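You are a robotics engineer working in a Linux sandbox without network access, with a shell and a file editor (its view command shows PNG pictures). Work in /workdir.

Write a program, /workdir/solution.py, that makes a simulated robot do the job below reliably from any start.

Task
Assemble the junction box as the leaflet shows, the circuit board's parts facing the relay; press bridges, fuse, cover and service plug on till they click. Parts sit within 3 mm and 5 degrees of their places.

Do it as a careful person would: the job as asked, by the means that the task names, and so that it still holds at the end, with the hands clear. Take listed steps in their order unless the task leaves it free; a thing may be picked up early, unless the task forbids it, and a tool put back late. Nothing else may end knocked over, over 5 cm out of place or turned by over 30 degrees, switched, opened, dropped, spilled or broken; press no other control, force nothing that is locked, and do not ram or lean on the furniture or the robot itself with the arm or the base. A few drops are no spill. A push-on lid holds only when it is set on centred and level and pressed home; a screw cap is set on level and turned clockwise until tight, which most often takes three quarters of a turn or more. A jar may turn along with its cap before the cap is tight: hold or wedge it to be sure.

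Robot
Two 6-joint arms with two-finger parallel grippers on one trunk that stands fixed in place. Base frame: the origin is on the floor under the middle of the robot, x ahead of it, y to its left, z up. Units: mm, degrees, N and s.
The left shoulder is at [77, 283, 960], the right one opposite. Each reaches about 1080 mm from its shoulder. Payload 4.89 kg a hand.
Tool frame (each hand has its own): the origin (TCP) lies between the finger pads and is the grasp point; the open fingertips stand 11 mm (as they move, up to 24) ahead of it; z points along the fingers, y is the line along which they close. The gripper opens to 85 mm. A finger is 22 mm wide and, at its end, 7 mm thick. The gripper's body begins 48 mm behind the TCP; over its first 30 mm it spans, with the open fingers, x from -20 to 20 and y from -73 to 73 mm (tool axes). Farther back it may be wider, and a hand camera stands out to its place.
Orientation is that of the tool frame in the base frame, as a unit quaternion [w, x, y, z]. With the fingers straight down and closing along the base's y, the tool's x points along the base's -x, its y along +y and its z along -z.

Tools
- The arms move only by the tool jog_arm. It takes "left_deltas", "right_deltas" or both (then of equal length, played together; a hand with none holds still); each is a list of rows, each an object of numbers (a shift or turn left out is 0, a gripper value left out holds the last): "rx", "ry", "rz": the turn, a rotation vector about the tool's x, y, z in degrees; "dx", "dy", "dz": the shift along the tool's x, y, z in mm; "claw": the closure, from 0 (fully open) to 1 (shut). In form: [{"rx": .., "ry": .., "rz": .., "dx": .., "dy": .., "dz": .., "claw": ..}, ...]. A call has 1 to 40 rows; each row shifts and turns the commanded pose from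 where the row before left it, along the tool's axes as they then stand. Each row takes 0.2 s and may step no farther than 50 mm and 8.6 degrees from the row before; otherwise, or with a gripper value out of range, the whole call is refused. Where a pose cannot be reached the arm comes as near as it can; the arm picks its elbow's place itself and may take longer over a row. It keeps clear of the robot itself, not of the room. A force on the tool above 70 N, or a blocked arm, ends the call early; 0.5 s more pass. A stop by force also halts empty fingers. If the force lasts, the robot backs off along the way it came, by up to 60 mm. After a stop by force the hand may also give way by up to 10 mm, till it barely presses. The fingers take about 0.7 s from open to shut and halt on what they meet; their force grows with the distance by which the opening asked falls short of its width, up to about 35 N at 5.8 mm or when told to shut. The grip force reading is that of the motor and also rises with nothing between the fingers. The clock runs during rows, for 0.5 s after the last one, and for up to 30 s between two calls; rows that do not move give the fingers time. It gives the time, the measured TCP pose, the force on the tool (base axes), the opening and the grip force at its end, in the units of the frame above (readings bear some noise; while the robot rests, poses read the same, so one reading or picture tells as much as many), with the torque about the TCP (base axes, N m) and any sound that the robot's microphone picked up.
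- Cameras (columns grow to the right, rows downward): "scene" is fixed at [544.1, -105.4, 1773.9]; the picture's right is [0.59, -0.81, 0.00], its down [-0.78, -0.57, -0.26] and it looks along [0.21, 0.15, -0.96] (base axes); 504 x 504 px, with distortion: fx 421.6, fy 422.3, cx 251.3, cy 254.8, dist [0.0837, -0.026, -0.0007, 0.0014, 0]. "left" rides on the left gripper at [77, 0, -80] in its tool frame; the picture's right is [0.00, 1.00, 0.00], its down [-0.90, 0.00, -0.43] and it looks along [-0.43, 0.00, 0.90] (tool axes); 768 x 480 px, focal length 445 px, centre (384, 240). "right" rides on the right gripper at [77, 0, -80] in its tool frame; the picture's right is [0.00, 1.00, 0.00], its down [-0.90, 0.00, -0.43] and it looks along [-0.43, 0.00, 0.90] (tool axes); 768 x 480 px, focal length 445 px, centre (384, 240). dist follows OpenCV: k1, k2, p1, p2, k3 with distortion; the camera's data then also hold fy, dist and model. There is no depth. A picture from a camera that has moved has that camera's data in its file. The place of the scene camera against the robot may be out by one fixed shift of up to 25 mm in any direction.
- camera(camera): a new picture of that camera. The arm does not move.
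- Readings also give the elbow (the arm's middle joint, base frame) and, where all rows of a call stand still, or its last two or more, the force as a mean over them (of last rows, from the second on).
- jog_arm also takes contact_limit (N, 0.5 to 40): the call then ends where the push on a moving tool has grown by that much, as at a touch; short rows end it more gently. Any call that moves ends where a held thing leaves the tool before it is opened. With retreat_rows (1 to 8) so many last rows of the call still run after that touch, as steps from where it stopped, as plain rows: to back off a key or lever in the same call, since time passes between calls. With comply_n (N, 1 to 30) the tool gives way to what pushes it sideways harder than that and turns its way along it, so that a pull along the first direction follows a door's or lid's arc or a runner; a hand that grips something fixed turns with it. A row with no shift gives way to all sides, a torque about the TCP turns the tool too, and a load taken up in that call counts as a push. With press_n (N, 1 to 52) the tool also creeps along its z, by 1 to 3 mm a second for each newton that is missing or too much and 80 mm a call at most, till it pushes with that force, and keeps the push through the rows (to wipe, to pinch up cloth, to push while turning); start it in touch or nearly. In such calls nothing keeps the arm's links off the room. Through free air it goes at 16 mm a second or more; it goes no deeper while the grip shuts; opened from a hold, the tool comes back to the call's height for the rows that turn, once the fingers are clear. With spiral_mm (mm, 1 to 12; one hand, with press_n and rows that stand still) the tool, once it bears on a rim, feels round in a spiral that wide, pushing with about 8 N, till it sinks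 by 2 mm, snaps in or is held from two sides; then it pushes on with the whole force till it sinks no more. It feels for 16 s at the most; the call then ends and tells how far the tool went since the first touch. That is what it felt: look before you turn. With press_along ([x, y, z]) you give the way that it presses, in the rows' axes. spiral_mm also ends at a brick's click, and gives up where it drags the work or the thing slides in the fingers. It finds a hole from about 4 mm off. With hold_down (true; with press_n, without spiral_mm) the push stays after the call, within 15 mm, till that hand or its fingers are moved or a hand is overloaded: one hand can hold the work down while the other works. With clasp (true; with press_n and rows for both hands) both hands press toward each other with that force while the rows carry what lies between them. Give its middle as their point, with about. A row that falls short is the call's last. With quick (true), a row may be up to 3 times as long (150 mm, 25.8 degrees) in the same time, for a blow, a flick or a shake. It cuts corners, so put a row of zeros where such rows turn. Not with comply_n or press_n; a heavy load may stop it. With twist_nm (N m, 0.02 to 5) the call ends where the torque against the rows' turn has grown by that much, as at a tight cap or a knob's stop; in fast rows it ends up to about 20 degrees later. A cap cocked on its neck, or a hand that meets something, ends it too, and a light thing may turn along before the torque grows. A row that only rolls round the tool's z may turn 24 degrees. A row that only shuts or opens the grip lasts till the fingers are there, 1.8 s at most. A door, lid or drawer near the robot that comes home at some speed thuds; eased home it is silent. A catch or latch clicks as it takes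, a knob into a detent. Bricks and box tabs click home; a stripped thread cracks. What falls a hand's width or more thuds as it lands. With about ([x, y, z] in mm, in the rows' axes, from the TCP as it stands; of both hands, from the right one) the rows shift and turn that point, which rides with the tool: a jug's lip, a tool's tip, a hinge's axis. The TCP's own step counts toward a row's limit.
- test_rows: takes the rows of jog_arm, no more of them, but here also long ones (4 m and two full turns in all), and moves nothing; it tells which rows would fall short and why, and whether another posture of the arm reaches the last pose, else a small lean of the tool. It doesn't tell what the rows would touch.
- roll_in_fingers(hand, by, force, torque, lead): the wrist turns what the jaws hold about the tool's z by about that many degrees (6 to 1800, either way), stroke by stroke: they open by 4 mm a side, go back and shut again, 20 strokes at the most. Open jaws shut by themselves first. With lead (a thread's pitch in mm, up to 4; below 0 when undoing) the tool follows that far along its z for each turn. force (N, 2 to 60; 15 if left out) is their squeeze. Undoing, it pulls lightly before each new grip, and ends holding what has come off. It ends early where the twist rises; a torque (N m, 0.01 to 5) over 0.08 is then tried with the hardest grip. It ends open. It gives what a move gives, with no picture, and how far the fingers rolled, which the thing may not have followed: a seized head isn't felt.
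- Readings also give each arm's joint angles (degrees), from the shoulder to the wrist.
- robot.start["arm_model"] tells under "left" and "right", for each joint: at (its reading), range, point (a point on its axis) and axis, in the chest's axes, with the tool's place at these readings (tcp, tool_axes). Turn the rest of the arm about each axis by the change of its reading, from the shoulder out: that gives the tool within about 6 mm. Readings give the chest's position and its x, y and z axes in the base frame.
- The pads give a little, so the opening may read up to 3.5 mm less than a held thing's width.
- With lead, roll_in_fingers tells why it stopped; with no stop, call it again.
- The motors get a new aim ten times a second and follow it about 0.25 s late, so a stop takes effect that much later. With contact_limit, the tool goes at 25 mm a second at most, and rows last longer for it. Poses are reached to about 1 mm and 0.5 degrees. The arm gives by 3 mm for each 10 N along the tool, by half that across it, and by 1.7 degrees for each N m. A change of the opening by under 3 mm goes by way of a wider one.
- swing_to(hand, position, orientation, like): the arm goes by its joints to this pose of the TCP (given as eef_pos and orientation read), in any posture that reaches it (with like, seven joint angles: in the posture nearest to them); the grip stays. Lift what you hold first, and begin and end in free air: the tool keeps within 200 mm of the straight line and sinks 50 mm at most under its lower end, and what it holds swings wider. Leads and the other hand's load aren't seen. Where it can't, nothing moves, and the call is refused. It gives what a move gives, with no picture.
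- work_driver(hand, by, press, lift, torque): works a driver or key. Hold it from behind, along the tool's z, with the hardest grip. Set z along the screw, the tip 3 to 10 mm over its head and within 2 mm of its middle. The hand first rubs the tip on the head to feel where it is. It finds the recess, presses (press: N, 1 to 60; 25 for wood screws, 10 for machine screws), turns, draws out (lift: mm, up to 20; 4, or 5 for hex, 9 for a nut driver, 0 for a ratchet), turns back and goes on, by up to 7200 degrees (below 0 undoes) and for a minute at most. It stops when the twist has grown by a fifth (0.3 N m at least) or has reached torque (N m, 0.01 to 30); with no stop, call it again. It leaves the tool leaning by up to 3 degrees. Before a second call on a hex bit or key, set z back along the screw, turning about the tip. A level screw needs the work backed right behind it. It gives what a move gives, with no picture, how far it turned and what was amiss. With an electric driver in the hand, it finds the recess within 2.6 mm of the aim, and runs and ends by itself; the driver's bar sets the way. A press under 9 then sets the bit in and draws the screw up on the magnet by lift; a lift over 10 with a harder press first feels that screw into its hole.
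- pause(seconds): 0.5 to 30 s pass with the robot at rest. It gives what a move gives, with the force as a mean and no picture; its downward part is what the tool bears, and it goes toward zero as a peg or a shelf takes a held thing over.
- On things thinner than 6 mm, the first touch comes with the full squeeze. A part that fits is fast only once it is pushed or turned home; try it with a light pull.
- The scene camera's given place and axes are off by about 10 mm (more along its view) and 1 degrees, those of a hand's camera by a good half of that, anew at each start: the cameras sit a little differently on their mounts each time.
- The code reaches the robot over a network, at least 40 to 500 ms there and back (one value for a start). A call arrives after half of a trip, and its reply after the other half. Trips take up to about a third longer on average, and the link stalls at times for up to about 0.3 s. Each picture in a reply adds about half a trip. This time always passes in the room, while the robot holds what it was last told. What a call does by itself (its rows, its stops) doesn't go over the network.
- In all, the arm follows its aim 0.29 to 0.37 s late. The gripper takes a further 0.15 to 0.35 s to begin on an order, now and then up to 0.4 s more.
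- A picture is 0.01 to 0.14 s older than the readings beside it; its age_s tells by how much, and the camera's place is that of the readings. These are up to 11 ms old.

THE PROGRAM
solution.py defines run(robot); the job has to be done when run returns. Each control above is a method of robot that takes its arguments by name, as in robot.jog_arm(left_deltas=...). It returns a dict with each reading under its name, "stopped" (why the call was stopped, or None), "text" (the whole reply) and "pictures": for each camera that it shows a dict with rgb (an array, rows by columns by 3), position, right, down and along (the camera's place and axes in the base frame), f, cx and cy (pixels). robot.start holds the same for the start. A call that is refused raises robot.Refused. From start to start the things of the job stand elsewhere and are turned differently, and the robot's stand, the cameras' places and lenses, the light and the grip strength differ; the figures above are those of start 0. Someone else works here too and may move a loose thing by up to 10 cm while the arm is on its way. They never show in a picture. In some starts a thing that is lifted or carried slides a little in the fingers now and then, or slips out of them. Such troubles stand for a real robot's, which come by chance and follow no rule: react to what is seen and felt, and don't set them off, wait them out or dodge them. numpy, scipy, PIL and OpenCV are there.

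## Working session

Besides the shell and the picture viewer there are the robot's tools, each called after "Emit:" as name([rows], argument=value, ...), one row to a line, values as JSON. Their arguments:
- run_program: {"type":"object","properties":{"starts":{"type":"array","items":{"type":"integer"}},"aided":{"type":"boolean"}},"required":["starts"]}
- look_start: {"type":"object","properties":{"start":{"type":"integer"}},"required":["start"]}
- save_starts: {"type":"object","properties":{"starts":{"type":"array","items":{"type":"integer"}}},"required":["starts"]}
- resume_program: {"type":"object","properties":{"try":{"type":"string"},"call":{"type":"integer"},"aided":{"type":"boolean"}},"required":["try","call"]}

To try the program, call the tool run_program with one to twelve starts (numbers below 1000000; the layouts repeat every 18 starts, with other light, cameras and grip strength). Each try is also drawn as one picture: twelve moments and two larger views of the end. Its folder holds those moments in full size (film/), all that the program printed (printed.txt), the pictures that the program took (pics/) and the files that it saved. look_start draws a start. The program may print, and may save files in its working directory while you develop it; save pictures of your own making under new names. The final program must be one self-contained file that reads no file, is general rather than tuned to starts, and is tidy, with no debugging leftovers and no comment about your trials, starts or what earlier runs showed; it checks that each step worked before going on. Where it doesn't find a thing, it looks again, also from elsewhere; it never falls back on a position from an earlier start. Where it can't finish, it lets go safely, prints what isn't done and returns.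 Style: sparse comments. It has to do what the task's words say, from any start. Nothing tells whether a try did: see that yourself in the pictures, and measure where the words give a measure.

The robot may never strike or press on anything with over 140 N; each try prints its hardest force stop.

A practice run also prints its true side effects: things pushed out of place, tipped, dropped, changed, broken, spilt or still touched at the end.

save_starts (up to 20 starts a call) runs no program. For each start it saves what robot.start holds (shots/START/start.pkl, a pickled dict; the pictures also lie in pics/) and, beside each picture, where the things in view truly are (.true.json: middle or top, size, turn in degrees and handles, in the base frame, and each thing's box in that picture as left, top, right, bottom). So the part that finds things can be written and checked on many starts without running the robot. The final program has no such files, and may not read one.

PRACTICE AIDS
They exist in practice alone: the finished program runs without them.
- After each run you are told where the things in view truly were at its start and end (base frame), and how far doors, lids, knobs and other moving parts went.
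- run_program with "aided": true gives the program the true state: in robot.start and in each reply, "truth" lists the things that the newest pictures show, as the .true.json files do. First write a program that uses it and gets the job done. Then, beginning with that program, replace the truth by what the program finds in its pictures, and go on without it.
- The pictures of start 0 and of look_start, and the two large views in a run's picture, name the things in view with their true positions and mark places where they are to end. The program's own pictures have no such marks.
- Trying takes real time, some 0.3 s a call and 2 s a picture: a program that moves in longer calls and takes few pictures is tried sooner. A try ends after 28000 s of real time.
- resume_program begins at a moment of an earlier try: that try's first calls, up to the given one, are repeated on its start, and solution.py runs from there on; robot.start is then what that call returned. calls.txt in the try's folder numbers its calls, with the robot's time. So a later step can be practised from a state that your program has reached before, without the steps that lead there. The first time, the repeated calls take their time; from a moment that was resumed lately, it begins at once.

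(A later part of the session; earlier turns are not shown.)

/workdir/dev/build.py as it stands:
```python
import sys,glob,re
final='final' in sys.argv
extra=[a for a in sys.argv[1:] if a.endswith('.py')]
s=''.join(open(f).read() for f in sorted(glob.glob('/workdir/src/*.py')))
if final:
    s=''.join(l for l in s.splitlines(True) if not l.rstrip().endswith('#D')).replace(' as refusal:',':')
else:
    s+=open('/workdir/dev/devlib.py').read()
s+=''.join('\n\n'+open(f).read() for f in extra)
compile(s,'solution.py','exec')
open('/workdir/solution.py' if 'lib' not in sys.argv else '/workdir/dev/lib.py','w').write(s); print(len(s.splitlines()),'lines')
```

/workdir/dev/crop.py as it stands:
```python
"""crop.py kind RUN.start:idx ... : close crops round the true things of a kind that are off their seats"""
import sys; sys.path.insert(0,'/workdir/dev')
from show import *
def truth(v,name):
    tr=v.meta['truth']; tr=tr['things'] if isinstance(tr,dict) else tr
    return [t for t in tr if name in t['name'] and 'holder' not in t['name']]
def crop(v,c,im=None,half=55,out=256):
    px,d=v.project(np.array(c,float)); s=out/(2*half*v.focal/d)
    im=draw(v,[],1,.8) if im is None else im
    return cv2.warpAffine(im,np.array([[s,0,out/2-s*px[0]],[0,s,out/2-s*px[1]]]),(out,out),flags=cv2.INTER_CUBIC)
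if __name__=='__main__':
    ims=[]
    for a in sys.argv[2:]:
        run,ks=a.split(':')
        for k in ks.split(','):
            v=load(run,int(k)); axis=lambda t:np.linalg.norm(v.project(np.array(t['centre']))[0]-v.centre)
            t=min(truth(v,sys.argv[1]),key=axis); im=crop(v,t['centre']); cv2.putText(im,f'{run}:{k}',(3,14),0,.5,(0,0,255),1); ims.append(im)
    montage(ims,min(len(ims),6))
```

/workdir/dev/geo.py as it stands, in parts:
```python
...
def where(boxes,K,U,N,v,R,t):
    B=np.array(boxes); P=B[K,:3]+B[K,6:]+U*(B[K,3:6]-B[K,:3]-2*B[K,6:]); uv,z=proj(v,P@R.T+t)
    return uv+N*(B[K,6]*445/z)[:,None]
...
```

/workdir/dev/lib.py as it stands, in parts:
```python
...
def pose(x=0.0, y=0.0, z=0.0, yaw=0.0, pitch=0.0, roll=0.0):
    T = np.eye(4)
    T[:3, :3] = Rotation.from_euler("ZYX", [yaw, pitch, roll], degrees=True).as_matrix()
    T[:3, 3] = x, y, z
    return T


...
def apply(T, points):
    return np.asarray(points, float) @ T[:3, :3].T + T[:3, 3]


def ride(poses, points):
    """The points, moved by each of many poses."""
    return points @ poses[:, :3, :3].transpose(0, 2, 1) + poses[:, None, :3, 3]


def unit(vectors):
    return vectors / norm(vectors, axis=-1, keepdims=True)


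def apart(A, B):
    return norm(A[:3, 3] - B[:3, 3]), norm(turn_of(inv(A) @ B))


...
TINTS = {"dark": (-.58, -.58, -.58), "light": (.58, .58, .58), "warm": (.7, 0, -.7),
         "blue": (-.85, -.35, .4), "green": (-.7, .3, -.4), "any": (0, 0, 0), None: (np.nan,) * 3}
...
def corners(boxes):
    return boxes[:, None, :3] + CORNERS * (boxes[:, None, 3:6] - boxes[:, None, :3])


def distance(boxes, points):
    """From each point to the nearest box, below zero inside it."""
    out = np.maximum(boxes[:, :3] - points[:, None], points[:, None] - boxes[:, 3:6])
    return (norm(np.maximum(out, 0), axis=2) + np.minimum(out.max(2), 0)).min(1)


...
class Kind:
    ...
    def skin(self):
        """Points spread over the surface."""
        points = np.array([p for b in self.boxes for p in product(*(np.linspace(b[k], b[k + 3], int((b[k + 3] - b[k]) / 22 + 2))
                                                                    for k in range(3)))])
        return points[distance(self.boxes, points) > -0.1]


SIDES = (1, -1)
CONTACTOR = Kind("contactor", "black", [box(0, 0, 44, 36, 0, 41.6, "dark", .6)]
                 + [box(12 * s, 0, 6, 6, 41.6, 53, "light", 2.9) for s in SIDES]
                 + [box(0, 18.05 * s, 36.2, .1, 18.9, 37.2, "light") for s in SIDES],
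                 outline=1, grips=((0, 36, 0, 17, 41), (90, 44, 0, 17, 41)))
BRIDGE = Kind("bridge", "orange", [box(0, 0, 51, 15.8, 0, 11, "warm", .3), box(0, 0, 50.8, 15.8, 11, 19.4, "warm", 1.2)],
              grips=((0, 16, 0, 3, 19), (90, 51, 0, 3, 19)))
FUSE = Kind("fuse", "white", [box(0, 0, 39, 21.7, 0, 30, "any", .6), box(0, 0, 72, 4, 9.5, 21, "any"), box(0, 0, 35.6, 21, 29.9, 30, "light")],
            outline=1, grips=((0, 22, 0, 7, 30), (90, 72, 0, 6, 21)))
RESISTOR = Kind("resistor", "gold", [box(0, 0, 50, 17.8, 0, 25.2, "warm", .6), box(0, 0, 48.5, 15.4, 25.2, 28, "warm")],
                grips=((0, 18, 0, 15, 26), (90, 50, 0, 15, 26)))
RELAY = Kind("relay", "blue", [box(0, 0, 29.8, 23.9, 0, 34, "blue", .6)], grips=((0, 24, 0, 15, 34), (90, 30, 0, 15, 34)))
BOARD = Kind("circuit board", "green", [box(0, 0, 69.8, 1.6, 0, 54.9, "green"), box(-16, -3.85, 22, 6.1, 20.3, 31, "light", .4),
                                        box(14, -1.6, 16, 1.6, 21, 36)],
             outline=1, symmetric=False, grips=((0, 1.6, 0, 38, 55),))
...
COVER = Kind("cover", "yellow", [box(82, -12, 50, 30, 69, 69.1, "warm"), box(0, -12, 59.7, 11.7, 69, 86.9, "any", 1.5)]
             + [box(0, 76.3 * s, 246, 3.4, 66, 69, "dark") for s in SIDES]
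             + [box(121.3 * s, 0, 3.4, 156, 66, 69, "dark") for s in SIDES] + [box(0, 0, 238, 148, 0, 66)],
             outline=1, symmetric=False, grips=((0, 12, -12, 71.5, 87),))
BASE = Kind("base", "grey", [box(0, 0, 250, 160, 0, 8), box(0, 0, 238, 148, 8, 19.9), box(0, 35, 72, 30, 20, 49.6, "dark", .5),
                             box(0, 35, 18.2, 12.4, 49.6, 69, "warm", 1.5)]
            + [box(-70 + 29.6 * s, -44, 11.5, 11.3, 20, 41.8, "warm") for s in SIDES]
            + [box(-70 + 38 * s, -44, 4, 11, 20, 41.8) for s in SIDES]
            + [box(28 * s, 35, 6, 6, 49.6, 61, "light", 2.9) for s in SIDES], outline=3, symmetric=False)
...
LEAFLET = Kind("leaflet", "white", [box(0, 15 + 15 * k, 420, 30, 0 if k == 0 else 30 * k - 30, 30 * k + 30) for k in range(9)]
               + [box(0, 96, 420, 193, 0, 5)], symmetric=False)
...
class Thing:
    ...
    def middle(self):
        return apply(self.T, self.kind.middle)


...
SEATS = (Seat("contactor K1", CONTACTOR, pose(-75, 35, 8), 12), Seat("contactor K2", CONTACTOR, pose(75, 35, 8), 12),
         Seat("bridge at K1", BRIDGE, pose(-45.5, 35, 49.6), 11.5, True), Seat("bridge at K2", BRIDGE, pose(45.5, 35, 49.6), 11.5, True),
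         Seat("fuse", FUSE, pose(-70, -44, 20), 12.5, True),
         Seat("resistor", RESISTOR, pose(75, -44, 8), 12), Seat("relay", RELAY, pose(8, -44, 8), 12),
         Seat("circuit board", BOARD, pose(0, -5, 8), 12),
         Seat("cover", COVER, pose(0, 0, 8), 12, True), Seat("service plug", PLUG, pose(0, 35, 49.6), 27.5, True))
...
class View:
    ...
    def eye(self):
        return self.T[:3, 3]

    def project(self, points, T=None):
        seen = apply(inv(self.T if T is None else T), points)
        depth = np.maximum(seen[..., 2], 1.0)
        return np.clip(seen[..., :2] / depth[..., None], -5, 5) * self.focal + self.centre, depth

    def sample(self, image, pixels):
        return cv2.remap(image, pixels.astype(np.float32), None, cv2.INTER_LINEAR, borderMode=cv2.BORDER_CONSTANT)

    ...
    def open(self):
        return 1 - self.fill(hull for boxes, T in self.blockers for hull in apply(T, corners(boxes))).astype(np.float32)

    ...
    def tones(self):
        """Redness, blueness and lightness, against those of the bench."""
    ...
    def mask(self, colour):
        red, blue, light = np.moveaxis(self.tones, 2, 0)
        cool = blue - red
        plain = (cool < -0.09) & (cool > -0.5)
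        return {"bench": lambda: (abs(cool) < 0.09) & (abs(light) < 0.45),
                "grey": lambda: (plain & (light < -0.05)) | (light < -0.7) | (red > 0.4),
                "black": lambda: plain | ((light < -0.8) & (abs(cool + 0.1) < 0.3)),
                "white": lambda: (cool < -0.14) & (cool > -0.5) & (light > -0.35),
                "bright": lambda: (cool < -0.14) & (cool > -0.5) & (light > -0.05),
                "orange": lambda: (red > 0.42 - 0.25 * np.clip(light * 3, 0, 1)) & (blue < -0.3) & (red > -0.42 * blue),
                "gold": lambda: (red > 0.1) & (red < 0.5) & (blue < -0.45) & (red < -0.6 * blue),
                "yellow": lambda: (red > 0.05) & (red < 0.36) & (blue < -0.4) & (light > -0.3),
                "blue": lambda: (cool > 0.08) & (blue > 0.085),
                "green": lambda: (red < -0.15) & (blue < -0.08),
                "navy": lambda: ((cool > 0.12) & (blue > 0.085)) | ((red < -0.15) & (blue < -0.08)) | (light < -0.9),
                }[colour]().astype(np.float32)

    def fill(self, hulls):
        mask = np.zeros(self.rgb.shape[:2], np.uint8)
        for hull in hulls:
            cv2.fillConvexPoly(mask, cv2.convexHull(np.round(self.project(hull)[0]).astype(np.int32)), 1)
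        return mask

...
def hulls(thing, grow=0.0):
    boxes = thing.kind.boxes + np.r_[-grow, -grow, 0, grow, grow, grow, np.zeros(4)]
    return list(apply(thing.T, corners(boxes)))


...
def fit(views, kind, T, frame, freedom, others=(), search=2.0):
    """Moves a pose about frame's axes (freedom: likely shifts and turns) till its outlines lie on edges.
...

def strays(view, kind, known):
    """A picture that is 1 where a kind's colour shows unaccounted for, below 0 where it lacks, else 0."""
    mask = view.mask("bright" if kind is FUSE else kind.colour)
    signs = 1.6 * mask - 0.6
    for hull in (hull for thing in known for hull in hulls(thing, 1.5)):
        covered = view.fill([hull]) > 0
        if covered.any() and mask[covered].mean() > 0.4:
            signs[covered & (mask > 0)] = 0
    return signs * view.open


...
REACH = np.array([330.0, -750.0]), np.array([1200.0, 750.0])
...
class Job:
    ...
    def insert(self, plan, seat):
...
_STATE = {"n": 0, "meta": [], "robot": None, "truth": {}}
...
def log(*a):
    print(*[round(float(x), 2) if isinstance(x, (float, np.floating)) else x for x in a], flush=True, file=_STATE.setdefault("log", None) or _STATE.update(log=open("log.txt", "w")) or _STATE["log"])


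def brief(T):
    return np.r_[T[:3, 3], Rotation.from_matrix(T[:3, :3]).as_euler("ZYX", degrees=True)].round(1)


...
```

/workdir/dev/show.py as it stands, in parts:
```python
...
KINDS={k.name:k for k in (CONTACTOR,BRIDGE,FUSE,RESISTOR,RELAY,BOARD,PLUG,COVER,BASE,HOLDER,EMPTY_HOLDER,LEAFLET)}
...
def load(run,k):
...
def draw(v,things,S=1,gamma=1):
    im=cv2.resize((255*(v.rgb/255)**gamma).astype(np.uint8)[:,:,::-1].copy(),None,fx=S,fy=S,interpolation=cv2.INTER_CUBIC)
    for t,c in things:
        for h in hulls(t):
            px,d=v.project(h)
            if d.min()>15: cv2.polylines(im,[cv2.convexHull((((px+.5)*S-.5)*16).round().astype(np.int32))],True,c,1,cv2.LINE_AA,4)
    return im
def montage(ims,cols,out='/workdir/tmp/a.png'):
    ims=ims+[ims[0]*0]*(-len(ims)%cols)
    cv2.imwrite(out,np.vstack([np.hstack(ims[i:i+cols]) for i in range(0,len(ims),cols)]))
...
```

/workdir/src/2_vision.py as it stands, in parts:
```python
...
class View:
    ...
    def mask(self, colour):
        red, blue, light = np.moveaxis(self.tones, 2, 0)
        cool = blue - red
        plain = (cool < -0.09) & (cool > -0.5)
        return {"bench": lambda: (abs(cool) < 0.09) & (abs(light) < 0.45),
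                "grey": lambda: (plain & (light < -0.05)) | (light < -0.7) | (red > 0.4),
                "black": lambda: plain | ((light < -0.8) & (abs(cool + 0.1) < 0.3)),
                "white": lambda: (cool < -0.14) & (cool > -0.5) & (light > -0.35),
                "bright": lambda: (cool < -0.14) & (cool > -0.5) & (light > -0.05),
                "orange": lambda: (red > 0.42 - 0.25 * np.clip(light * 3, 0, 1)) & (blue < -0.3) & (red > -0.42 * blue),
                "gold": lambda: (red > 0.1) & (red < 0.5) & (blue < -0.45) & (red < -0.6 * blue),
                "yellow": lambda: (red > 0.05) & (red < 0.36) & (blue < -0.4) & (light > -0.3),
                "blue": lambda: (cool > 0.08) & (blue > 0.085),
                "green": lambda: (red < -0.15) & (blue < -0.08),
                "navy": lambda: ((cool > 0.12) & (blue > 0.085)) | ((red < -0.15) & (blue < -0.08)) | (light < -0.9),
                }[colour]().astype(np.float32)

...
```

View /workdir/tmp/a.png

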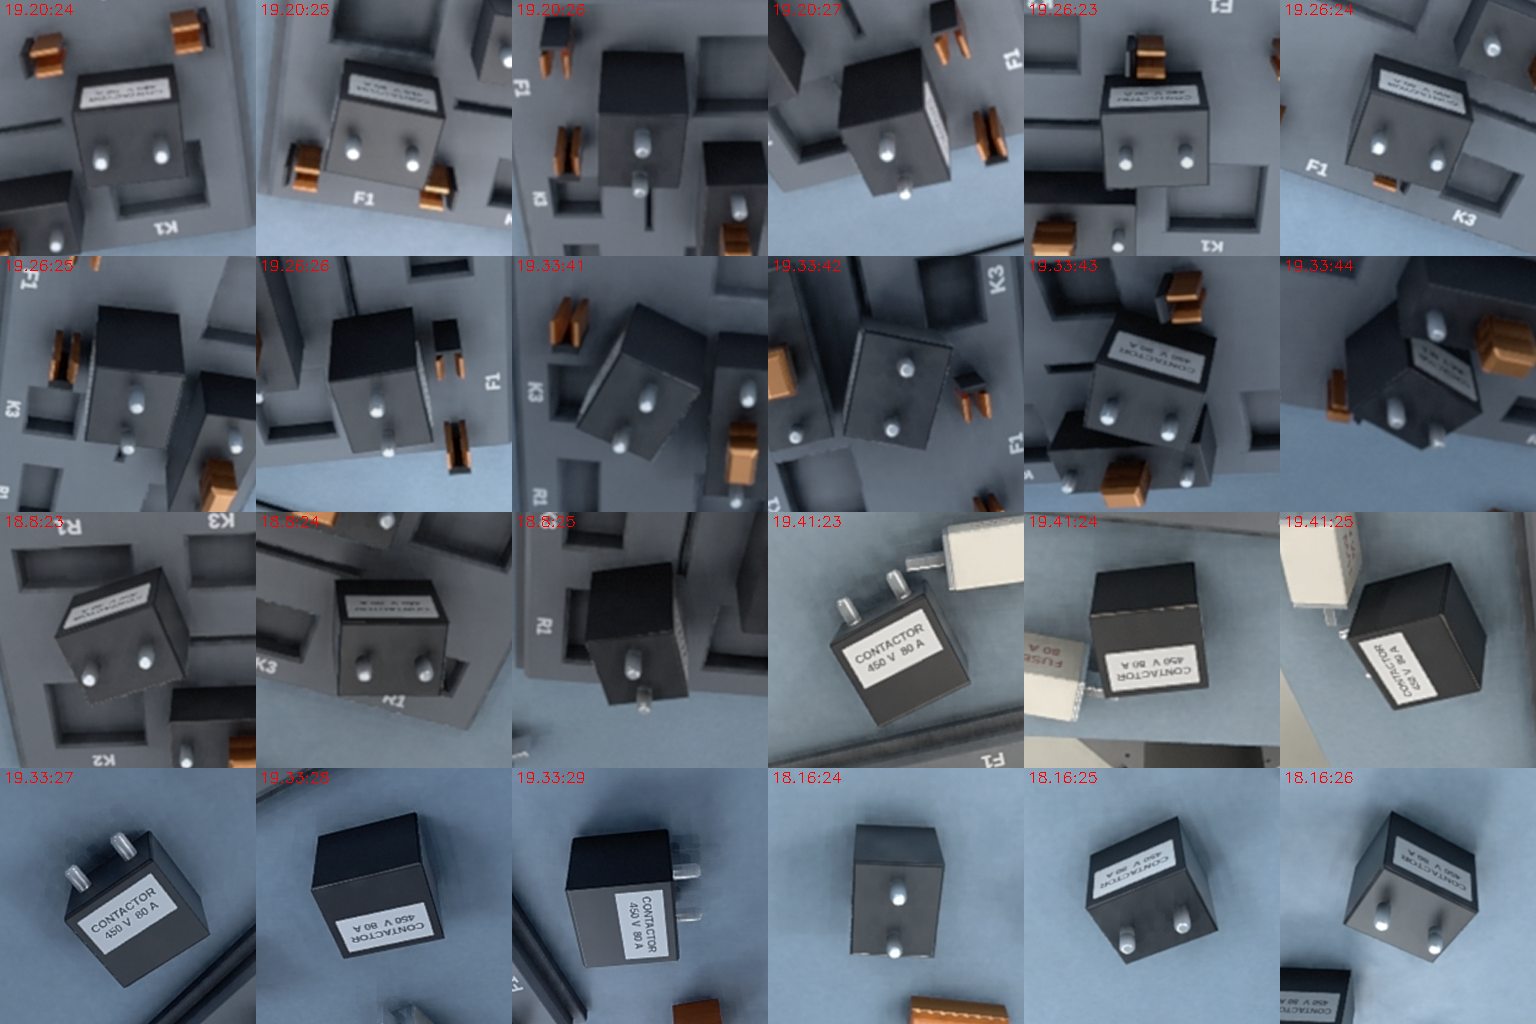

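```bash
cd /workdir && cp -r src tmp/src_run19 && python3 - <<'EOF'
p='/workdir/src/1_shapes.py'; s=open(p).read()
s=s.replace('''        return points[distance(self.boxes, points) > -0.1]
''','''        return points[distance(self.boxes, points) > -0.1]

    @cached_property
    def patches(self):
        """Middles and outward areas of patches of the coloured surface and of its light marks, and which are marks."""
        found = []
        for (k, b), axis, side in product(enumerate(self.boxes), range(3), (0, 1)):
            mark = k >= self.outline and (b[7:] == TINTS["light"]).all()
            if mark or k < self.outline:
                size, counts = b[3:6] - b[:3], np.ceil((b[3:6] - b[:3]) / (self.radius / 3.5)).astype(int)
                shares = [[side] if j == axis else (np.arange(counts[j]) + 0.5) / counts[j] for j in range(3)]
                area = np.eye(3)[axis] * (2 * side - 1) * np.prod(np.delete(size / counts, axis))
                found += [[*b[:3] + share * size, *area, mark] for share in product(*shares) if norm(area) > 5]
        found = np.array(found)
        found = found[distance(self.boxes, found[:, :3] + 0.04 * unit(found[:, 3:6])) > 0]
        return found[:, :3], found[:, 3:6], found[:, 6].astype(int)
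''')
open(p,'w').write(s)

p='/workdir/src/2_vision.py'; s=open(p).read()
a=s.index('def strays(')
s=s[:a]+'''def strays(view, kind, floor, known):
    """Two pictures, above 0 where the body and the light marks of a stray part may be, below where they are not."""
    scale = view.focal / (view.eye[2] - floor)
    mask, light = view.mask(kind.colour), view.tones[..., 2]
    wide = cv2.morphologyEx(cv2.medianBlur(mask, 5), cv2.MORPH_OPEN, np.ones((int(80 * scale),) * 2, np.uint8))
    wide = mask * cv2.dilate(wide, np.ones((int(40 * scale),) * 2, np.uint8))
    contrast = np.clip((light - cv2.GaussianBlur(light, (0, 0), 14 * scale)) / 0.5, -1, 1)
    body = 1.6 * mask - 0.6
    if kind is CONTACTOR:
        body = np.where(mask > 0, np.minimum(0.6 * (1 - wide) - contrast, 1), body)
    elif kind is FUSE:
        body = np.where(wide > 0, np.clip(2.5 * contrast - 0.6, -0.6, 1), body)
    signs = np.dstack([body, np.where(view.mask("black") > 0, contrast, -0.6)])
    for hull in (hull for thing in known for hull in hulls(thing, 1.5)[2 * (thing.kind is BASE):] if thing.kind not in (COVER, LEAFLET)):
        covered = view.fill([hull]) > 0
        if covered.any() and mask[covered].mean() > 0.4:
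            signs[covered & (mask > 0)] = 0
    return signs * view.open[..., None]


class Hunt:
    """The search for a part in any pose between two corners."""

    def __init__(self, views, kind, floor, low, high, known):
        self.views, self.kind, self.floor, self.known = views, kind, floor, known
        self.signs = [strays(view, kind, floor, known) for view in views]
        self.middle = kind.patches[0].mean(0)
        cell = max(3.5, np.max(high - low) / 200)
        grid = np.stack(np.meshgrid(*(np.arange(a, b, cell) for a, b in zip([*low, floor + 1], [*high, floor + 130]))), -1)
        votes = np.full(grid.shape[:3], -0.8)
        for view, signs in zip(views, self.signs):
            blurred = cv2.GaussianBlur(signs[..., 0], (0, 0), cell / 3 * view.focal / (view.eye[2] - floor))
            votes += view.sample(blurred, view.project(grid)[0].reshape(len(grid), -1, 2)).reshape(votes.shape)
        for leaflet in (thing for thing in known if thing.kind is LEAFLET):
            votes[votes > 0] *= distance(LEAFLET.boxes[:-1], apply(inv(leaflet.T), grid[votes > 0])) > 10
        size = np.sort(np.ptp(kind.patches[0], axis=0))[1]
        self.places, self.mass = grid.reshape(-1, 3), gaussian_filter(np.maximum(votes, 0), size / 3 / cell, mode="constant").ravel()
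        self.likeliest = self.places[self.mass.argmax()] if self.mass.max() > 0.03 else None
        log("   votes", self.mass.max(), self.likeliest)  #D

    def rate(self, poses, blur):
        """How much of the stray colour each pose covers and how little else, in square millimetres; and its whole area."""
        middles, areas, marks = self.kind.patches
        points, areas = ride(poses, middles).astype(np.float32), (areas @ poses[:, :3, :3].transpose(0, 2, 1)).astype(np.float32)
        total = whole = 0
        for view, signs in zip(self.views, self.signs):
            facing = np.maximum(areas @ unit(view.eye - poses[:, :3, 3])[..., None].astype(np.float32), 0)[..., 0] * (1 + 2 * marks)
            seen = view.sample(cv2.GaussianBlur(signs, (0, 0), blur), view.project(points)[0])
            total, whole = total + (facing * np.where(marks, seen[..., 1], seen[..., 0])).sum(1), whole + facing.sum(1)
        return total, whole

    def placed(self, turns, middles):
        poses = np.tile(np.eye(4), (len(turns), 1, 1))
        poses[:, :3, :3], poses[:, :3, 3] = turns, middles - turns @ self.middle
        return poses

    def climb(self, poses, spreads, chance):
        for spread in spreads:
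            steps = spread * chance.normal(size=(len(poses), 24, 6)) * (chance.random((len(poses), 24, 6)) < np.linspace(0, 1, 24)[:, None])
            turns = Rotation.from_rotvec(2.5 * steps[..., 3:].reshape(-1, 3), degrees=True).as_matrix() @ np.repeat(poses[:, :3, :3], 24, 0)
            tries = self.placed(turns, (ride(poses, self.middle[None]) + steps[..., :3]).reshape(-1, 3))
            poses = tries[self.rate(tries, 1 + spread)[0].reshape(-1, 24).argmax(1) + 24 * np.arange(len(poses))]
        return poses[np.argsort(-self.rate(poses, 1)[0])]

    def rough_poses(self):
        """Climbs from random poses, and again from each quarter turn of the best, since boxes look alike from all sides."""
        chance, count = np.random.default_rng(0), 8000
        turns = chance.normal(size=(count, 4))
        turns[::2, :2] *= 0.08
        middles = self.places[chance.choice(len(self.places), count, p=self.mass / self.mass.sum())]
        poses = self.placed(Rotation.from_quat(turns).as_matrix(), middles)
        poses = self.climb(poses[np.argsort(-self.rate(poses, 6)[0])[:70]], np.geomspace(6, 1, 9), chance)[:3]
        turns = (poses[:, None, :3, :3] @ Rotation.create_group("O").as_matrix()).reshape(-1, 3, 3)
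        return self.climb(self.placed(turns, np.repeat(ride(poses, self.middle[None])[:, 0], 24, 0)), np.geomspace(3, 0.5, 7), chance)

    def best(self, guesses=()):
        """The likeliest pose, by colour, by edges and by what can bear it."""
        kind, poses, found = self.kind, [], []
        for T in self.rough_poses():
            twins = [T, T @ pose(yaw=180)] if kind.symmetric else [T]
            if len(poses) < 10 and all(max(apart(twin, other)) > 15 for twin in twins for other in poses):
                poses.append(T)
        area = self.rate(poses[0][None], 1)[1][0]
        others = [(thing.kind.boxes, thing.T) for thing in self.known if thing.kind is not COVER]
        for T in [*guesses, *poses]:
            for freedom in (2.0, 1.0):
                T, share = fit(self.views, kind, T, T @ pose(*self.middle), [freedom] * 3 + [freedom * 100 / (kind.radius + 10)] * 3, others)
            skin = apply(T, kind.skin)
            gap = min([skin[:, 2].min() - self.floor] + [max(distance(thing.kind.boxes, apply(inv(thing.T), skin)).min(), 0) for thing in self.known])
            cover = self.rate(T[None], 1)[0][0] / area
            found.append(Thing(kind, T, (share + cover) / 2 - 0.02 * np.clip(abs(gap) - 1, 0, 5) + 0.06 * T[2, 2]))
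            log("      maybe", found[-1].middle.round(1), brief(T)[3:], "share", share, "cover", cover, "gap", gap, "score", found[-1].score)  #D
        return max(found, key=lambda thing: thing.score)
'''
s=s.replace('''                "bright": lambda: (cool < -0.14) & (cool > -0.5) & (light > -0.05),\n''','')
open(p,'w').write(s)
EOF
python3 dev/build.py lib; cat > dev/t_find.py <<'EOF'
"""t_find.py [v] kind:RUN.start:i-j ..."""
import sys,time,io; sys.path.insert(0,'/workdir/dev')
from crop import *
import lib; ims=[]
for a in sys.argv[1:]:
    if a=='v': continue
    lib._STATE['log']=sys.stdout if 'v' in sys.argv else io.StringIO()
    name,run,ks=a.split(':'); kind=next(k for n,k in KINDS.items() if name in n); i,j=map(int,ks.split('-'))
    V=[load(run,k) for k in range(i,j+1)]; known=V[-1].things; floor=V[0].meta['floor']
    v=V[0]; near=v.eye+v.T[:3,2]*(floor+25-v.eye[2])/v.T[2,2]
    t=time.time(); h=Hunt(V,kind,floor,*((near[:2]-170,near[:2]+170) if len(V)<8 else REACH),known)
    T=[t for v in V for t in truth(v,kind.name) if not any(k.kind is kind and norm(k.middle-t['centre'])<8 for k in known)][:1] or [dict(centre=near,tilt=-1,yaw=0)]; T=T[0]
    print(a,'mass %.2f'%h.mass.max(),'off',None if h.likeliest is None else (h.likeliest-T['centre']).round(),end=' ')
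    if len(V)<8 and h.likeliest is not None:
        th=h.best(); print('err',(th.middle-T['centre']).round(1),'tilt',round(np.degrees(np.arccos(th.T[2,2]))),'/',T['tilt'],'score %.2f'%th.score,'%.1fs'%(time.time()-t),end='')
        for v in V[:3]: ims.append(crop(v,T['centre'],draw(v,[(th,(0,255,0))],1,.8),max(55,kind.radius*1.2)))
    print()
if ims: montage(ims,6)
EOF
export OMP_NUM_THREADS=1; python3 dev/t_find.py cont:19.20:24-27 cont:19.26:23-26 cont:19.33:41-44 cont:18.8:23-25 cont:19.41:23-26 cont:19.33:23-26 cont:18.16:21-23 cont:16.6:28-30 bridge:18.4:48-50 bridge:18.4:59-61 bridge:18.4:78-80 circuit:15.6:73-75 cont:19.20:32-39 cont:19.41:31-38 cont:18.16:27-34
```

```text
1915 lines
cont:19.20:24-27 mass 1.47 off [ 16.   5. -20.] err [0.4 0.7 0.7] tilt 1 / 0 score 0.84 9.0s
cont:19.26:23-26 mass 0.69 off [  15. -117.  -23.] err [ -5.2  32.7 -42.6] tilt 97 / 0 score 0.20 3.5s
cont:19.33:41-44 mass 1.08 off [-10.   0. -12.] err [1.4 0.8 0.4] tilt 0 / 0 score 0.70 10.3s
cont:18.8:23-25 mass 0.65 off [-14. -22. -21.] err [ 0.3 -1.2  0.2] tilt 1 / 0 score 0.76 5.3s
cont:19.41:23-26 mass 1.16 off [19.  2.  5.] err [0.3 0.1 0. ] tilt 89 / 90 score 0.84 7.1s
cont:19.33:23-26 mass 0.80 off [146.  47.   5.] err [ 93.2 102.9 -17.6] tilt 63 / 90 score 0.65 6.0s
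cont:18.16:21-23 mass 0.74 off [-3.  0.  6.] err [-0.8 -1.1 -0. ] tilt 1 / 0 score 0.86 6.0s
cont:16.6:28-30 mass 0.93 off [-2. -4.  3.] err [-0.2 -0.9  0.6] tilt 0 / 0 score 0.92 5.3s
bridge:18.4:48-50 mass 1.59 off [1. 0. 2.] err [-0.2  0.1 -0.4] tilt 2 / 0 score 0.91 3.8s
bridge:18.4:59-61 mass 1.76 off [-1. -6. -0.] err [-0.2  0.1  0.3] tilt 2 / 0 score 0.93 4.5s
bridge:18.4:78-80 mass 1.70 off [-0.  1.  3.] err [-0.5 -0.4 -0.8] tilt 88 / 90 score 0.85 3.7s
circuit:15.6:73-75 mass 0.11 off [-5. -2.  5.] err [-0.1  0.2 -1.5] tilt 9 / 9 score 0.71 3.8s
cont:19.20:32-39 mass 0.60 off [-247.  -43.  -22.] 
cont:19.41:31-38 mass 0.64 off [16.  4.  6.] 
cont:18.16:27-34 mass 0.74 off [-139.  418.  -10.] 
```

```bash
cd /workdir && cat > dev/t_stray.py <<'EOF'
import sys; sys.path.insert(0,'/workdir/dev')
from show import *
kind=next(k for n,k in KINDS.items() if sys.argv[1] in n); ims=[]
for a in sys.argv[2:]:
    run,k=a.split(':'); v=load(run,int(k)); s=strays(v,kind,v.meta['floor'],v.things)[...,0]
    im=draw(v,[],1,.8)*.5; im[...,2]+=127*np.clip(s,0,1); im[...,0]+=60*np.clip(-s,0,1)
    ims.append(cv2.resize(im.astype(np.uint8),None,fx=.66,fy=.66))
montage(ims,3)
EOF
python3 dev/t_stray.py cont 19.26:23 19.26:24 19.26:25 19.33:23 19.33:24 19.33:25; python3 dev/t_find.py v cont:19.33:23-26 | cut -c1-150
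```

```text
   votes 0.8 [808.3  -28.79 763.01]
cont:19.33:23-26 mass 0.80 off [146.  47.   5.]       maybe [759.9  23.  742. ] [-22.   -1.4 103.1] share 0.46 cover 0.52 gap -20.44 score 0.38
      maybe [755.2  26.9 740.4] [-22.   -0.9 -63.4] share 0.99 cover 0.45 gap -28.89 score 0.65
      maybe [747.1  23.6 740.8] [155.7   9.5  81.7] share 0.47 cover 0.43 gap -25.23 score 0.36
      maybe [783.3  -0.9 753.2] [-94.8  36.7 116.3] share 0.08 cover 0.44 gap -19.22 score 0.14
      maybe [778.9   7.4 744.7] [100.5  -1.9  51.3] share 0.17 cover 0.45 gap -27.68 score 0.25
      maybe [743.5  27.6 744.3] [-108.3    3.9   98.3] share 0.21 cover 0.44 gap -18.13 score 0.21
      maybe [780.8   7.7 744. ] [160.3  19.   88.2] share 0.12 cover 0.4 gap -22.02 score 0.16
      maybe [783.7  -1.6 745.6] [ 12.9 -20.5 -70.7] share 0.06 cover 0.4 gap -27.21 score 0.15
      maybe [753.9  23.7 742.7] [62.9 -4.4 87.5] share 0.1 cover 0.43 gap -19.09 score 0.17
      maybe [785.4   4.4 747.5] [-12.4 -22.9 -70. ] share 0.07 cover 0.4 gap -25.98 score 0.15
err [ 93.2 102.9 -17.6] tilt 63 / 90 score 0.65 6.3s
```

```bash
cd /workdir && python3 dev/t_stray.py cont 19.26:23 19.26:24 19.26:25 19.33:23 19.33:24 19.33:25
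```

```text
(no output)
```

View /workdir/tmp/a.png

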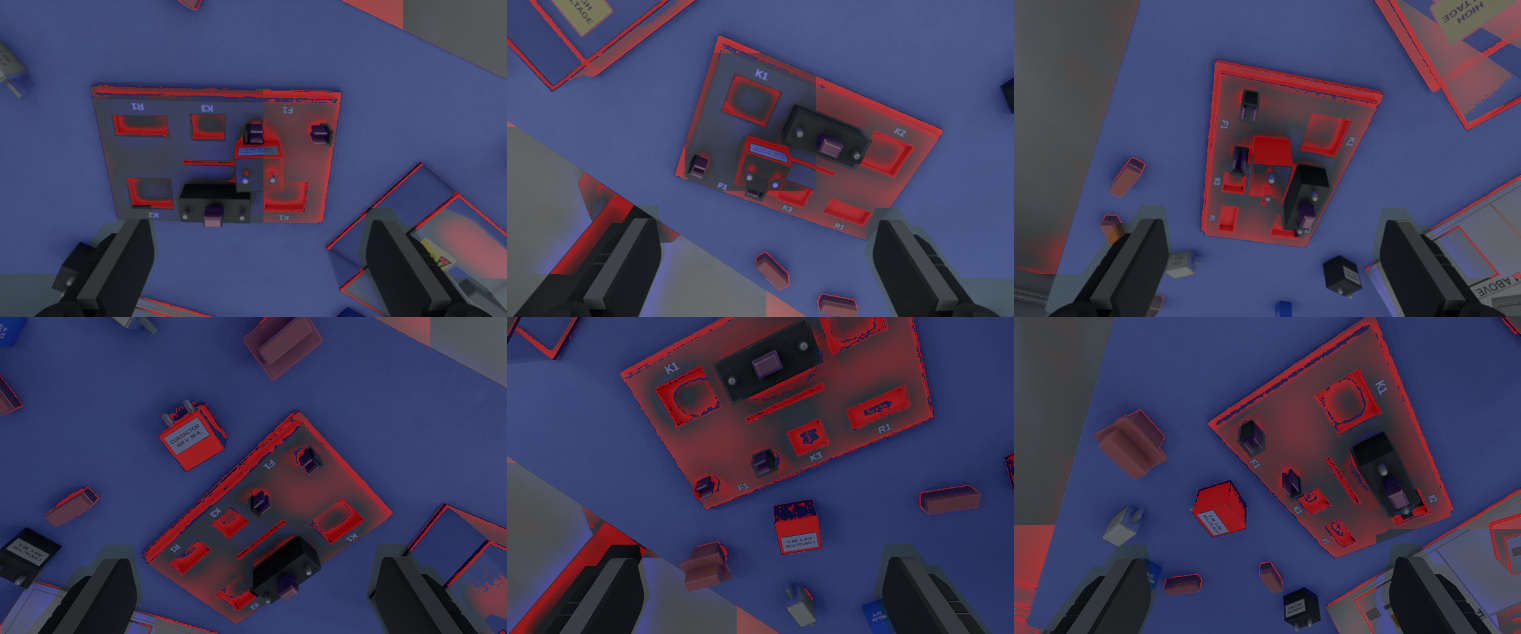

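```bash
cd /workdir && python3 - <<'EOF'
p='/workdir/src/2_vision.py'; s=open(p).read()
a=s.index('def strays('); b=s.index('class Hunt')
s=s[:a]+'''def strays(view, kind, floor, known):
    """Two pictures, above 0 where the body and the light marks of a stray part may be, below where they are not."""
    scale = view.focal / (view.eye[2] - floor)
    mask, grey, light = view.mask(kind.colour), view.mask("black"), view.tones[..., 2]
    body = 1.6 * mask - 0.6

    # On the base and off the bench all is grey, so that only contrast tells.
    wide = cv2.morphologyEx(cv2.medianBlur(grey, 5), cv2.MORPH_OPEN, np.ones((int(90 * scale),) * 2, np.uint8))
    wide = np.maximum(grey * cv2.dilate(wide, np.ones((int(60 * scale),) * 2, np.uint8)),
                      view.fill(hull for thing in known if thing.kind in (BASE, LEAFLET) for hull in hulls(thing, 2)))
    around, weight = (cv2.GaussianBlur(image * np.maximum(grey, 0.05), (0, 0), 14 * scale) for image in (light, 1))
    contrast = np.clip((light - around / weight) / 0.5, -1, 1)
    if kind is CONTACTOR:
        body = np.where(mask > 0, np.where(wide > 0, -contrast - 0.1, 1), body)
    elif kind is FUSE:
        body = np.where(mask * wide > 0, np.clip(2.5 * contrast - 0.6, -0.6, 1), body)
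    signs = np.dstack([body, np.where(grey > 0, contrast, -0.6)]).astype(np.float32)
    for thing in known:
        for hull in hulls(thing, 1.5)[{BASE: 2, COVER: 6, LEAFLET: 9}.get(thing.kind, 0):]:
            covered = view.fill([hull]) > 0
            if covered.any() and mask[covered].mean() > 0.4 and thing.kind is not COVER:
                signs[covered & (mask > 0)] = 0
    return signs * view.open[..., None]


'''+s[b:]
s=s.replace('''        for hull in hulls(thing, 1.5)[{BASE: 2, COVER: 6, LEAFLET: 9}.get(thing.kind, 0):]:
            covered = view.fill([hull]) > 0
            if covered.any() and mask[covered].mean() > 0.4 and thing.kind is not COVER:
''','''        for hull in hulls(thing, 1.5)[2 * (thing.kind is BASE):] if thing.kind is not COVER else ():
            covered = view.fill([hull]) > 0
            if covered.any() and mask[covered].mean() > 0.4:
''')
s=s.replace('''        for leaflet in (thing for thing in known if thing.kind is LEAFLET):
            votes[votes > 0] *= distance(LEAFLET.boxes[:-1], apply(inv(leaflet.T), grid[votes > 0])) > 10
''','''        for thing in known:
            votes[votes > 0] *= distance(thing.kind.boxes, apply(inv(thing.T), grid[votes > 0])) > 2 + thing.blur
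''')
s=s.replace('''[max(distance(thing.kind.boxes, apply(inv(thing.T), skin)).min(), 0) for thing in self.known])''','''[distance(thing.kind.boxes, apply(inv(thing.T), skin)).min() for thing in self.known])''')
s=s.replace("0.02 * np.clip(abs(gap) - 1, 0, 5) + 0.06","0.02 * np.clip(gap - 1, 0, 5) - 0.03 * max(floor_gap, 0) + 0.06").replace("0.03 * max(floor_gap, 0)","0.03 * max(-gap - 7, self.floor - 1 - skin[:, 2].min(), 0)")
s=s.replace('''"black": lambda: plain | ((light < -0.8) & (abs(cool + 0.1) < 0.3)),''','''"black": lambda: plain | ((light < -0.8) & (abs(cool + 0.1) < 0.3)) | ((light < -1.4) & (abs(cool) < 0.6)),''')
open(p,'w').write(s)
EOF
python3 dev/build.py lib; export OMP_NUM_THREADS=1; echo cont:19.20:24-27 cont:19.26:23-26 cont:19.33:41-44 cont:18.8:23-25 cont:19.41:23-26 cont:19.33:23-26 cont:18.16:21-23 cont:16.6:28-30 bridge:18.4:78-80 circuit:15.6:73-75 cont:19.20:32-39 cont:19.41:31-38 cont:18.16:27-34 cont:19.33:49-56 cont:19.26:31-38 > tmp/cases; xargs -n 8 -P2 python3 dev/t_find.py < tmp/cases
```

```text
1920 lines
bridge:18.4:78-80 mass 1.70 off [-0.  1.  3.] err [-0.5 -0.4 -0.8] tilt 89 / 90 score 0.85 3.4s
circuit:15.6:73-75 mass 0.10 off [-5. -2.  8.] err [-0.   0.2 -1.6] tilt 9 / 9 score 0.70 3.7s
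cont:19.20:32-39 mass 1.23 off [-247.   10.  -22.] 
cont:19.41:31-38 mass 1.30 off [1. 4. 6.] 
cont:18.16:27-34 mass 0.73 off [ 4. -2. -3.] 
cont:19.33:49-56 mass 0.77 off [314. 445.   1.] 
cont:19.26:31-38 mass 0.53 off [126. 318.  46.] 
cont:19.20:24-27 mass 0.17 off [ -37. -132.  -17.] err [ 14.6 -23.3 -45.6] tilt 94 / 0 score -0.41 4.1s
cont:19.26:23-26 mass 0.16 off [  15. -113.  -16.] err [0.9 1.4 1.8] tilt 1 / 0 score 0.55 10.1s
cont:19.33:41-44 mass 0.88 off [ 14. 203.  40.] err [ 11.1 218.5  24.4] tilt 89 / 0 score -0.11 11.6s
cont:18.8:23-25 mass 0.14 off [-14.   3. -14.] err [-18.4  29.5 -34.4] tilt 109 / 0 score -0.27 5.9s
cont:19.41:23-26 mass 1.80 off [12.  2.  1.] err [0.3 0.1 0. ] tilt 89 / 90 score 0.86 11.9s
cont:19.33:23-26 mass 2.15 off [6. 5. 5.] err [0.7 0.4 0.8] tilt 89 / 90 score 0.90 12.7s
cont:18.16:21-23 mass 1.30 off [-3.  0. -4.] err [-0.8 -1.1 -0. ] tilt 1 / 0 score 0.96 8.0s
cont:16.6:28-30 mass 1.46 off [ 2. -1. -0.] err [-0.2 -0.9  0.5] tilt 0 / 0 score 0.98 8.2s
```

```bash
cd /workdir && python3 - <<'EOF'
p='/workdir/src/2_vision.py'; s=open(p).read()
a=s.index('def strays(')
s=s[:a]+'''def strays(view, kind, floor, known):
    """Two pictures, above 0 where the body and the light marks of a stray part may be, below where they are not."""
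    scale = view.focal / (view.eye[2] - floor)
    mask, grey, light = view.mask(kind.colour), view.mask("black"), view.tones[..., 2]
    around, weight = (cv2.GaussianBlur(image * np.maximum(grey, 0.05), (0, 0), 14 * scale) for image in (light, 1))
    contrast = np.clip((light - around / weight) / 0.5, -1, 1)
    body = 1.6 * mask - 0.6
    if kind in (CONTACTOR, FUSE):
        # The room beyond the bench is as grey as these, and so is the base, where only contrast tells.
        beyond = cv2.morphologyEx(cv2.medianBlur(grey, 5), cv2.MORPH_OPEN, np.ones((int(90 * scale),) * 2, np.uint8))
        on_base = view.fill(hull for thing in known if thing.kind is BASE for hull in hulls(thing, 2))
        body = np.where(mask * on_base > 0, -contrast - 0.1 if kind is CONTACTOR else np.clip(2.5 * contrast - 0.6, -0.6, 1),
                        body - mask * cv2.dilate(beyond, np.ones((int(40 * scale),) * 2, np.uint8)))
    signs = np.dstack([body, np.where(grey > 0, contrast, -0.6)]).astype(np.float32)
    for thing in known:
        for hull in hulls(thing, 1.5)[2 * (thing.kind is BASE):] if thing.kind is not COVER else ():
            covered = view.fill([hull]) > 0
            if covered.any() and mask[covered].mean() > 0.4:
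                signs[covered & (mask > 0)] = 0
    return signs * view.open[..., None]


def relief(floor, low, high, known):
    """How high the known things stand between two corners, by the millimetre; all are drawn a little slim."""
    layers = [(hull[:, 2].max(), hull[:, 2].max(), hull) for thing in known for hull in hulls(thing)]
    layers += [(floor + 20, floor + 8, apply(thing.T @ seat.T, corners(seat.kind.boxes)[0])) for thing in known for seat in SEATS
               if thing.kind is BASE and not seat.clicks]
    heights = np.full(np.int32(high - low)[::-1], floor, np.float32)
    for _, height, hull in sorted(layers, key=lambda layer: layer[0]):
        cv2.fillConvexPoly(heights, cv2.convexHull(np.int32(hull[:, :2] - low)), height)
    return cv2.erode(heights, np.ones((5, 5), np.uint8))


class Hunt:
    """The search for a part in any pose between two corners."""

    def __init__(self, views, kind, floor, low, high, known):
        self.views, self.kind, self.known = views, kind, known
        self.signs = [strays(view, kind, floor, known) for view in views]
        self.corner, self.relief = low - 200, relief(floor, low - 200, high + 200, known)
        self.middle = kind.patches[0].mean(0)
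        cell = max(3.5, np.max(high - low) / 200)
        grid = np.stack(np.meshgrid(*(np.arange(a, b, cell) for a, b in zip([*low, floor + 1], [*high, floor + 150]))), -1)
        rows = grid.reshape(len(grid), -1, 3)
        votes = sum(view.sample(cv2.GaussianBlur(signs[..., 0], (0, 0), cell / 3 * view.focal / (view.eye[2] - floor)), view.project(rows)[0])
                    for view, signs in zip(views, self.signs))
        votes = (np.maximum(votes - 0.8, 0) * (self.depths(rows) < 0)).reshape(grid.shape[:3])
        mass = gaussian_filter(votes, np.sort(np.ptp(kind.patches[0], axis=0))[1] / 3 / cell, mode="constant").max(2)
        self.places, self.mass = grid[:, :, 0].reshape(-1, 3), mass.ravel()
        if kind is CONTACTOR:
            self.mass += 0.5 * (self.depths(grid[:, :, 0]) > 5).ravel() * np.any([norm(self.places - thing.middle, axis=1) < 160 for thing in known if thing.kind is BASE], 0)
        self.likeliest = self.places[self.mass.argmax(), :2] if self.mass.max() > 0.03 else None
        log("   votes", self.mass.max(), self.likeliest)  #D

    def depths(self, points):
        return self.views[0].sample(self.relief, points[..., :2] - self.corner) - points[..., 2]

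    def rate(self, poses, blur):
        """How much of the stray colour each pose covers and how little else, in square millimetres; and its whole area."""
        middles, areas, marks = self.kind.patches
        points, areas = ride(poses, middles), areas @ poses[:, :3, :3].transpose(0, 2, 1)
        total = whole = 0
        for view, signs in zip(self.views, self.signs):
            facing = np.maximum(areas @ unit(view.eye - poses[:, :3, 3])[..., None], 0)[..., 0] * (1 + 2 * marks)
            seen = view.sample(cv2.GaussianBlur(signs, (0, 0), blur), view.project(points)[0])
            total, whole = total + (facing * np.where(marks, seen[..., 1], seen[..., 0])).sum(1), whole + facing.sum(1)
        return total, whole

    def placed(self, turns, middles):
        """Poses that are let down till they touch."""
        poses = np.tile(np.eye(4), (len(turns), 1, 1))
        poses[:, :3, :3], poses[:, :3, 3] = turns, middles - turns @ self.middle
        poses[:, 2, 3] += self.depths(ride(poses, self.kind.skin)).max(1)
        return poses

    def climb(self, poses, spreads, chance):
        for spread in spreads:
            steps = spread * chance.normal(size=(len(poses), 20, 6)) * (chance.random((len(poses), 20, 6)) < np.linspace(0, 1, 20)[:, None])
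            turns = Rotation.from_rotvec(2.5 * steps[..., 3:].reshape(-1, 3), degrees=True).as_matrix() @ np.repeat(poses[:, :3, :3], 20, 0)
            tries = self.placed(turns, (ride(poses, self.middle[None]) + steps[..., :3]).reshape(-1, 3))
            poses = tries[self.rate(tries, 1 + spread)[0].reshape(-1, 20).argmax(1) + 20 * np.arange(len(poses))]
        return poses[np.argsort(-self.rate(poses, 1)[0])]

    def rough_poses(self):
        """Climbs from random poses, and again from each quarter turn of the best, since boxes look alike from all sides."""
        chance, count, quarters = np.random.default_rng(0), 12000, Rotation.create_group("O").as_matrix()
        turns = Rotation.from_quat(chance.normal(size=(count, 4)) * np.tile([[0, 0, 1, 1], [.1, .1, 1, 1], [0, 0, 1, 1], [1, 1, 1, 1]], (count // 4, 1))).as_matrix()
        turns[2::4] = turns[2::4] @ chance.choice(quarters, count // 4)
        poses = self.placed(turns, chance.choice(self.places, count, p=self.mass / self.mass.sum()))
        poses = self.climb(poses[np.argsort(-self.rate(poses, 5)[0])[:70]], np.geomspace(5, 1, 9), chance)[:3]
        poses = self.placed((poses[:, None, :3, :3] @ quarters).reshape(-1, 3, 3), np.repeat(ride(poses, self.middle[None])[:, 0], 24, 0))
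        return self.climb(poses, np.geomspace(3, 0.5, 7), chance)

    def best(self, guesses=()):
        """The likeliest pose, by colour, by edges and by what can bear it."""
        kind, poses, found = self.kind, [], []
        for T in self.rough_poses():
            twins = [T, T @ pose(yaw=180)] if kind.symmetric else [T]
            if len(poses) < 8 and all(max(apart(twin, other)) > 15 for twin in twins for other in poses):
                poses.append(T)
        area = self.rate(poses[0][None], 1)[1][0]
        others = [(thing.kind.boxes, thing.T) for thing in self.known if thing.kind is not COVER]
        for k, T in enumerate([*guesses, *poses]):
            for freedom in (2.0, 1.0):
                T, share = fit(self.views, kind, T, T @ pose(*self.middle), [freedom] * 3 + [freedom * 100 / (kind.radius + 10)] * 3, others)
            gap = abs(self.depths(ride(T[None], kind.skin)).max()) * (k >= len(guesses))
            cover = self.rate(T[None], 1)[0][0] / area
            found.append(Thing(kind, T, (share + cover) / 2 - 0.02 * np.clip(gap - 1, 0, 5) + 0.06 * T[2, 2]))
            log("      maybe", found[-1].middle.round(1), brief(T)[3:], "share", share, "cover", cover, "gap", gap, "score", found[-1].score)  #D
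        return max(found, key=lambda thing: thing.score)
'''
open(p,'w').write(s)
EOF
sed -i "s/(h.likeliest-T\['centre'\])/(h.likeliest-T['centre'][:2])/" dev/t_find.py
python3 dev/build.py lib; export OMP_NUM_THREADS=1;  xargs -n 8 -P2 python3 dev/t_find.py < tmp/cases
```

```text
1932 lines
bridge:18.4:78-80 mass 1.70 off [-0.  1.] err [-0.5 -0.4 -0.8] tilt 88 / 90 score 0.85 4.9s
circuit:15.6:73-75 mass 0.10 off [-5. -2.] err [-0.1  0.2 -1.5] tilt 9 / 9 score 0.60 4.7s
cont:19.20:32-39 mass 1.23 off [-247.   10.] 
cont:19.41:31-38 mass 1.40 off [8. 4.] 
cont:18.16:27-34 mass 0.77 off [-124.  252.] 
cont:19.33:49-56 mass 0.84 off [ 14. -42.] 
cont:19.26:31-38 mass 0.72 off [  14. -110.] 
cont:19.20:24-27 mass 0.76 off [ -40. -139.] err [0.4 0.7 0.7] tilt 1 / 0 score 0.69 10.9s
cont:19.26:23-26 mass 0.74 off [  19. -117.] err [0.9 1.4 1.8] tilt 1 / 0 score 0.55 9.6s
cont:19.33:41-44 mass 0.95 off [ 14. 203.] err [  4.1 199.   39.4] tilt 90 / 0 score 0.28 10.3s
cont:18.8:23-25 mass 0.68 off [-14. -15.] err [ 0.3 -1.2  0.2] tilt 1 / 0 score 0.67 6.7s
cont:19.41:23-26 mass 2.10 off [9. 2.] err [0.3 0.1 0. ] tilt 89 / 90 score 0.75 8.6s
cont:19.33:23-26 mass 2.15 off [6. 5.] err [0.7 0.4 0.8] tilt 89 / 90 score 0.90 8.9s
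cont:18.16:21-23 mass 1.30 off [-3.  0.] err [-0.8 -1.1 -0. ] tilt 1 / 0 score 0.96 6.2s
cont:16.6:28-30 mass 1.46 off [ 2. -1.] err [-0.2 -0.9  0.5] tilt 0 / 0 score 0.98 7.2s
```

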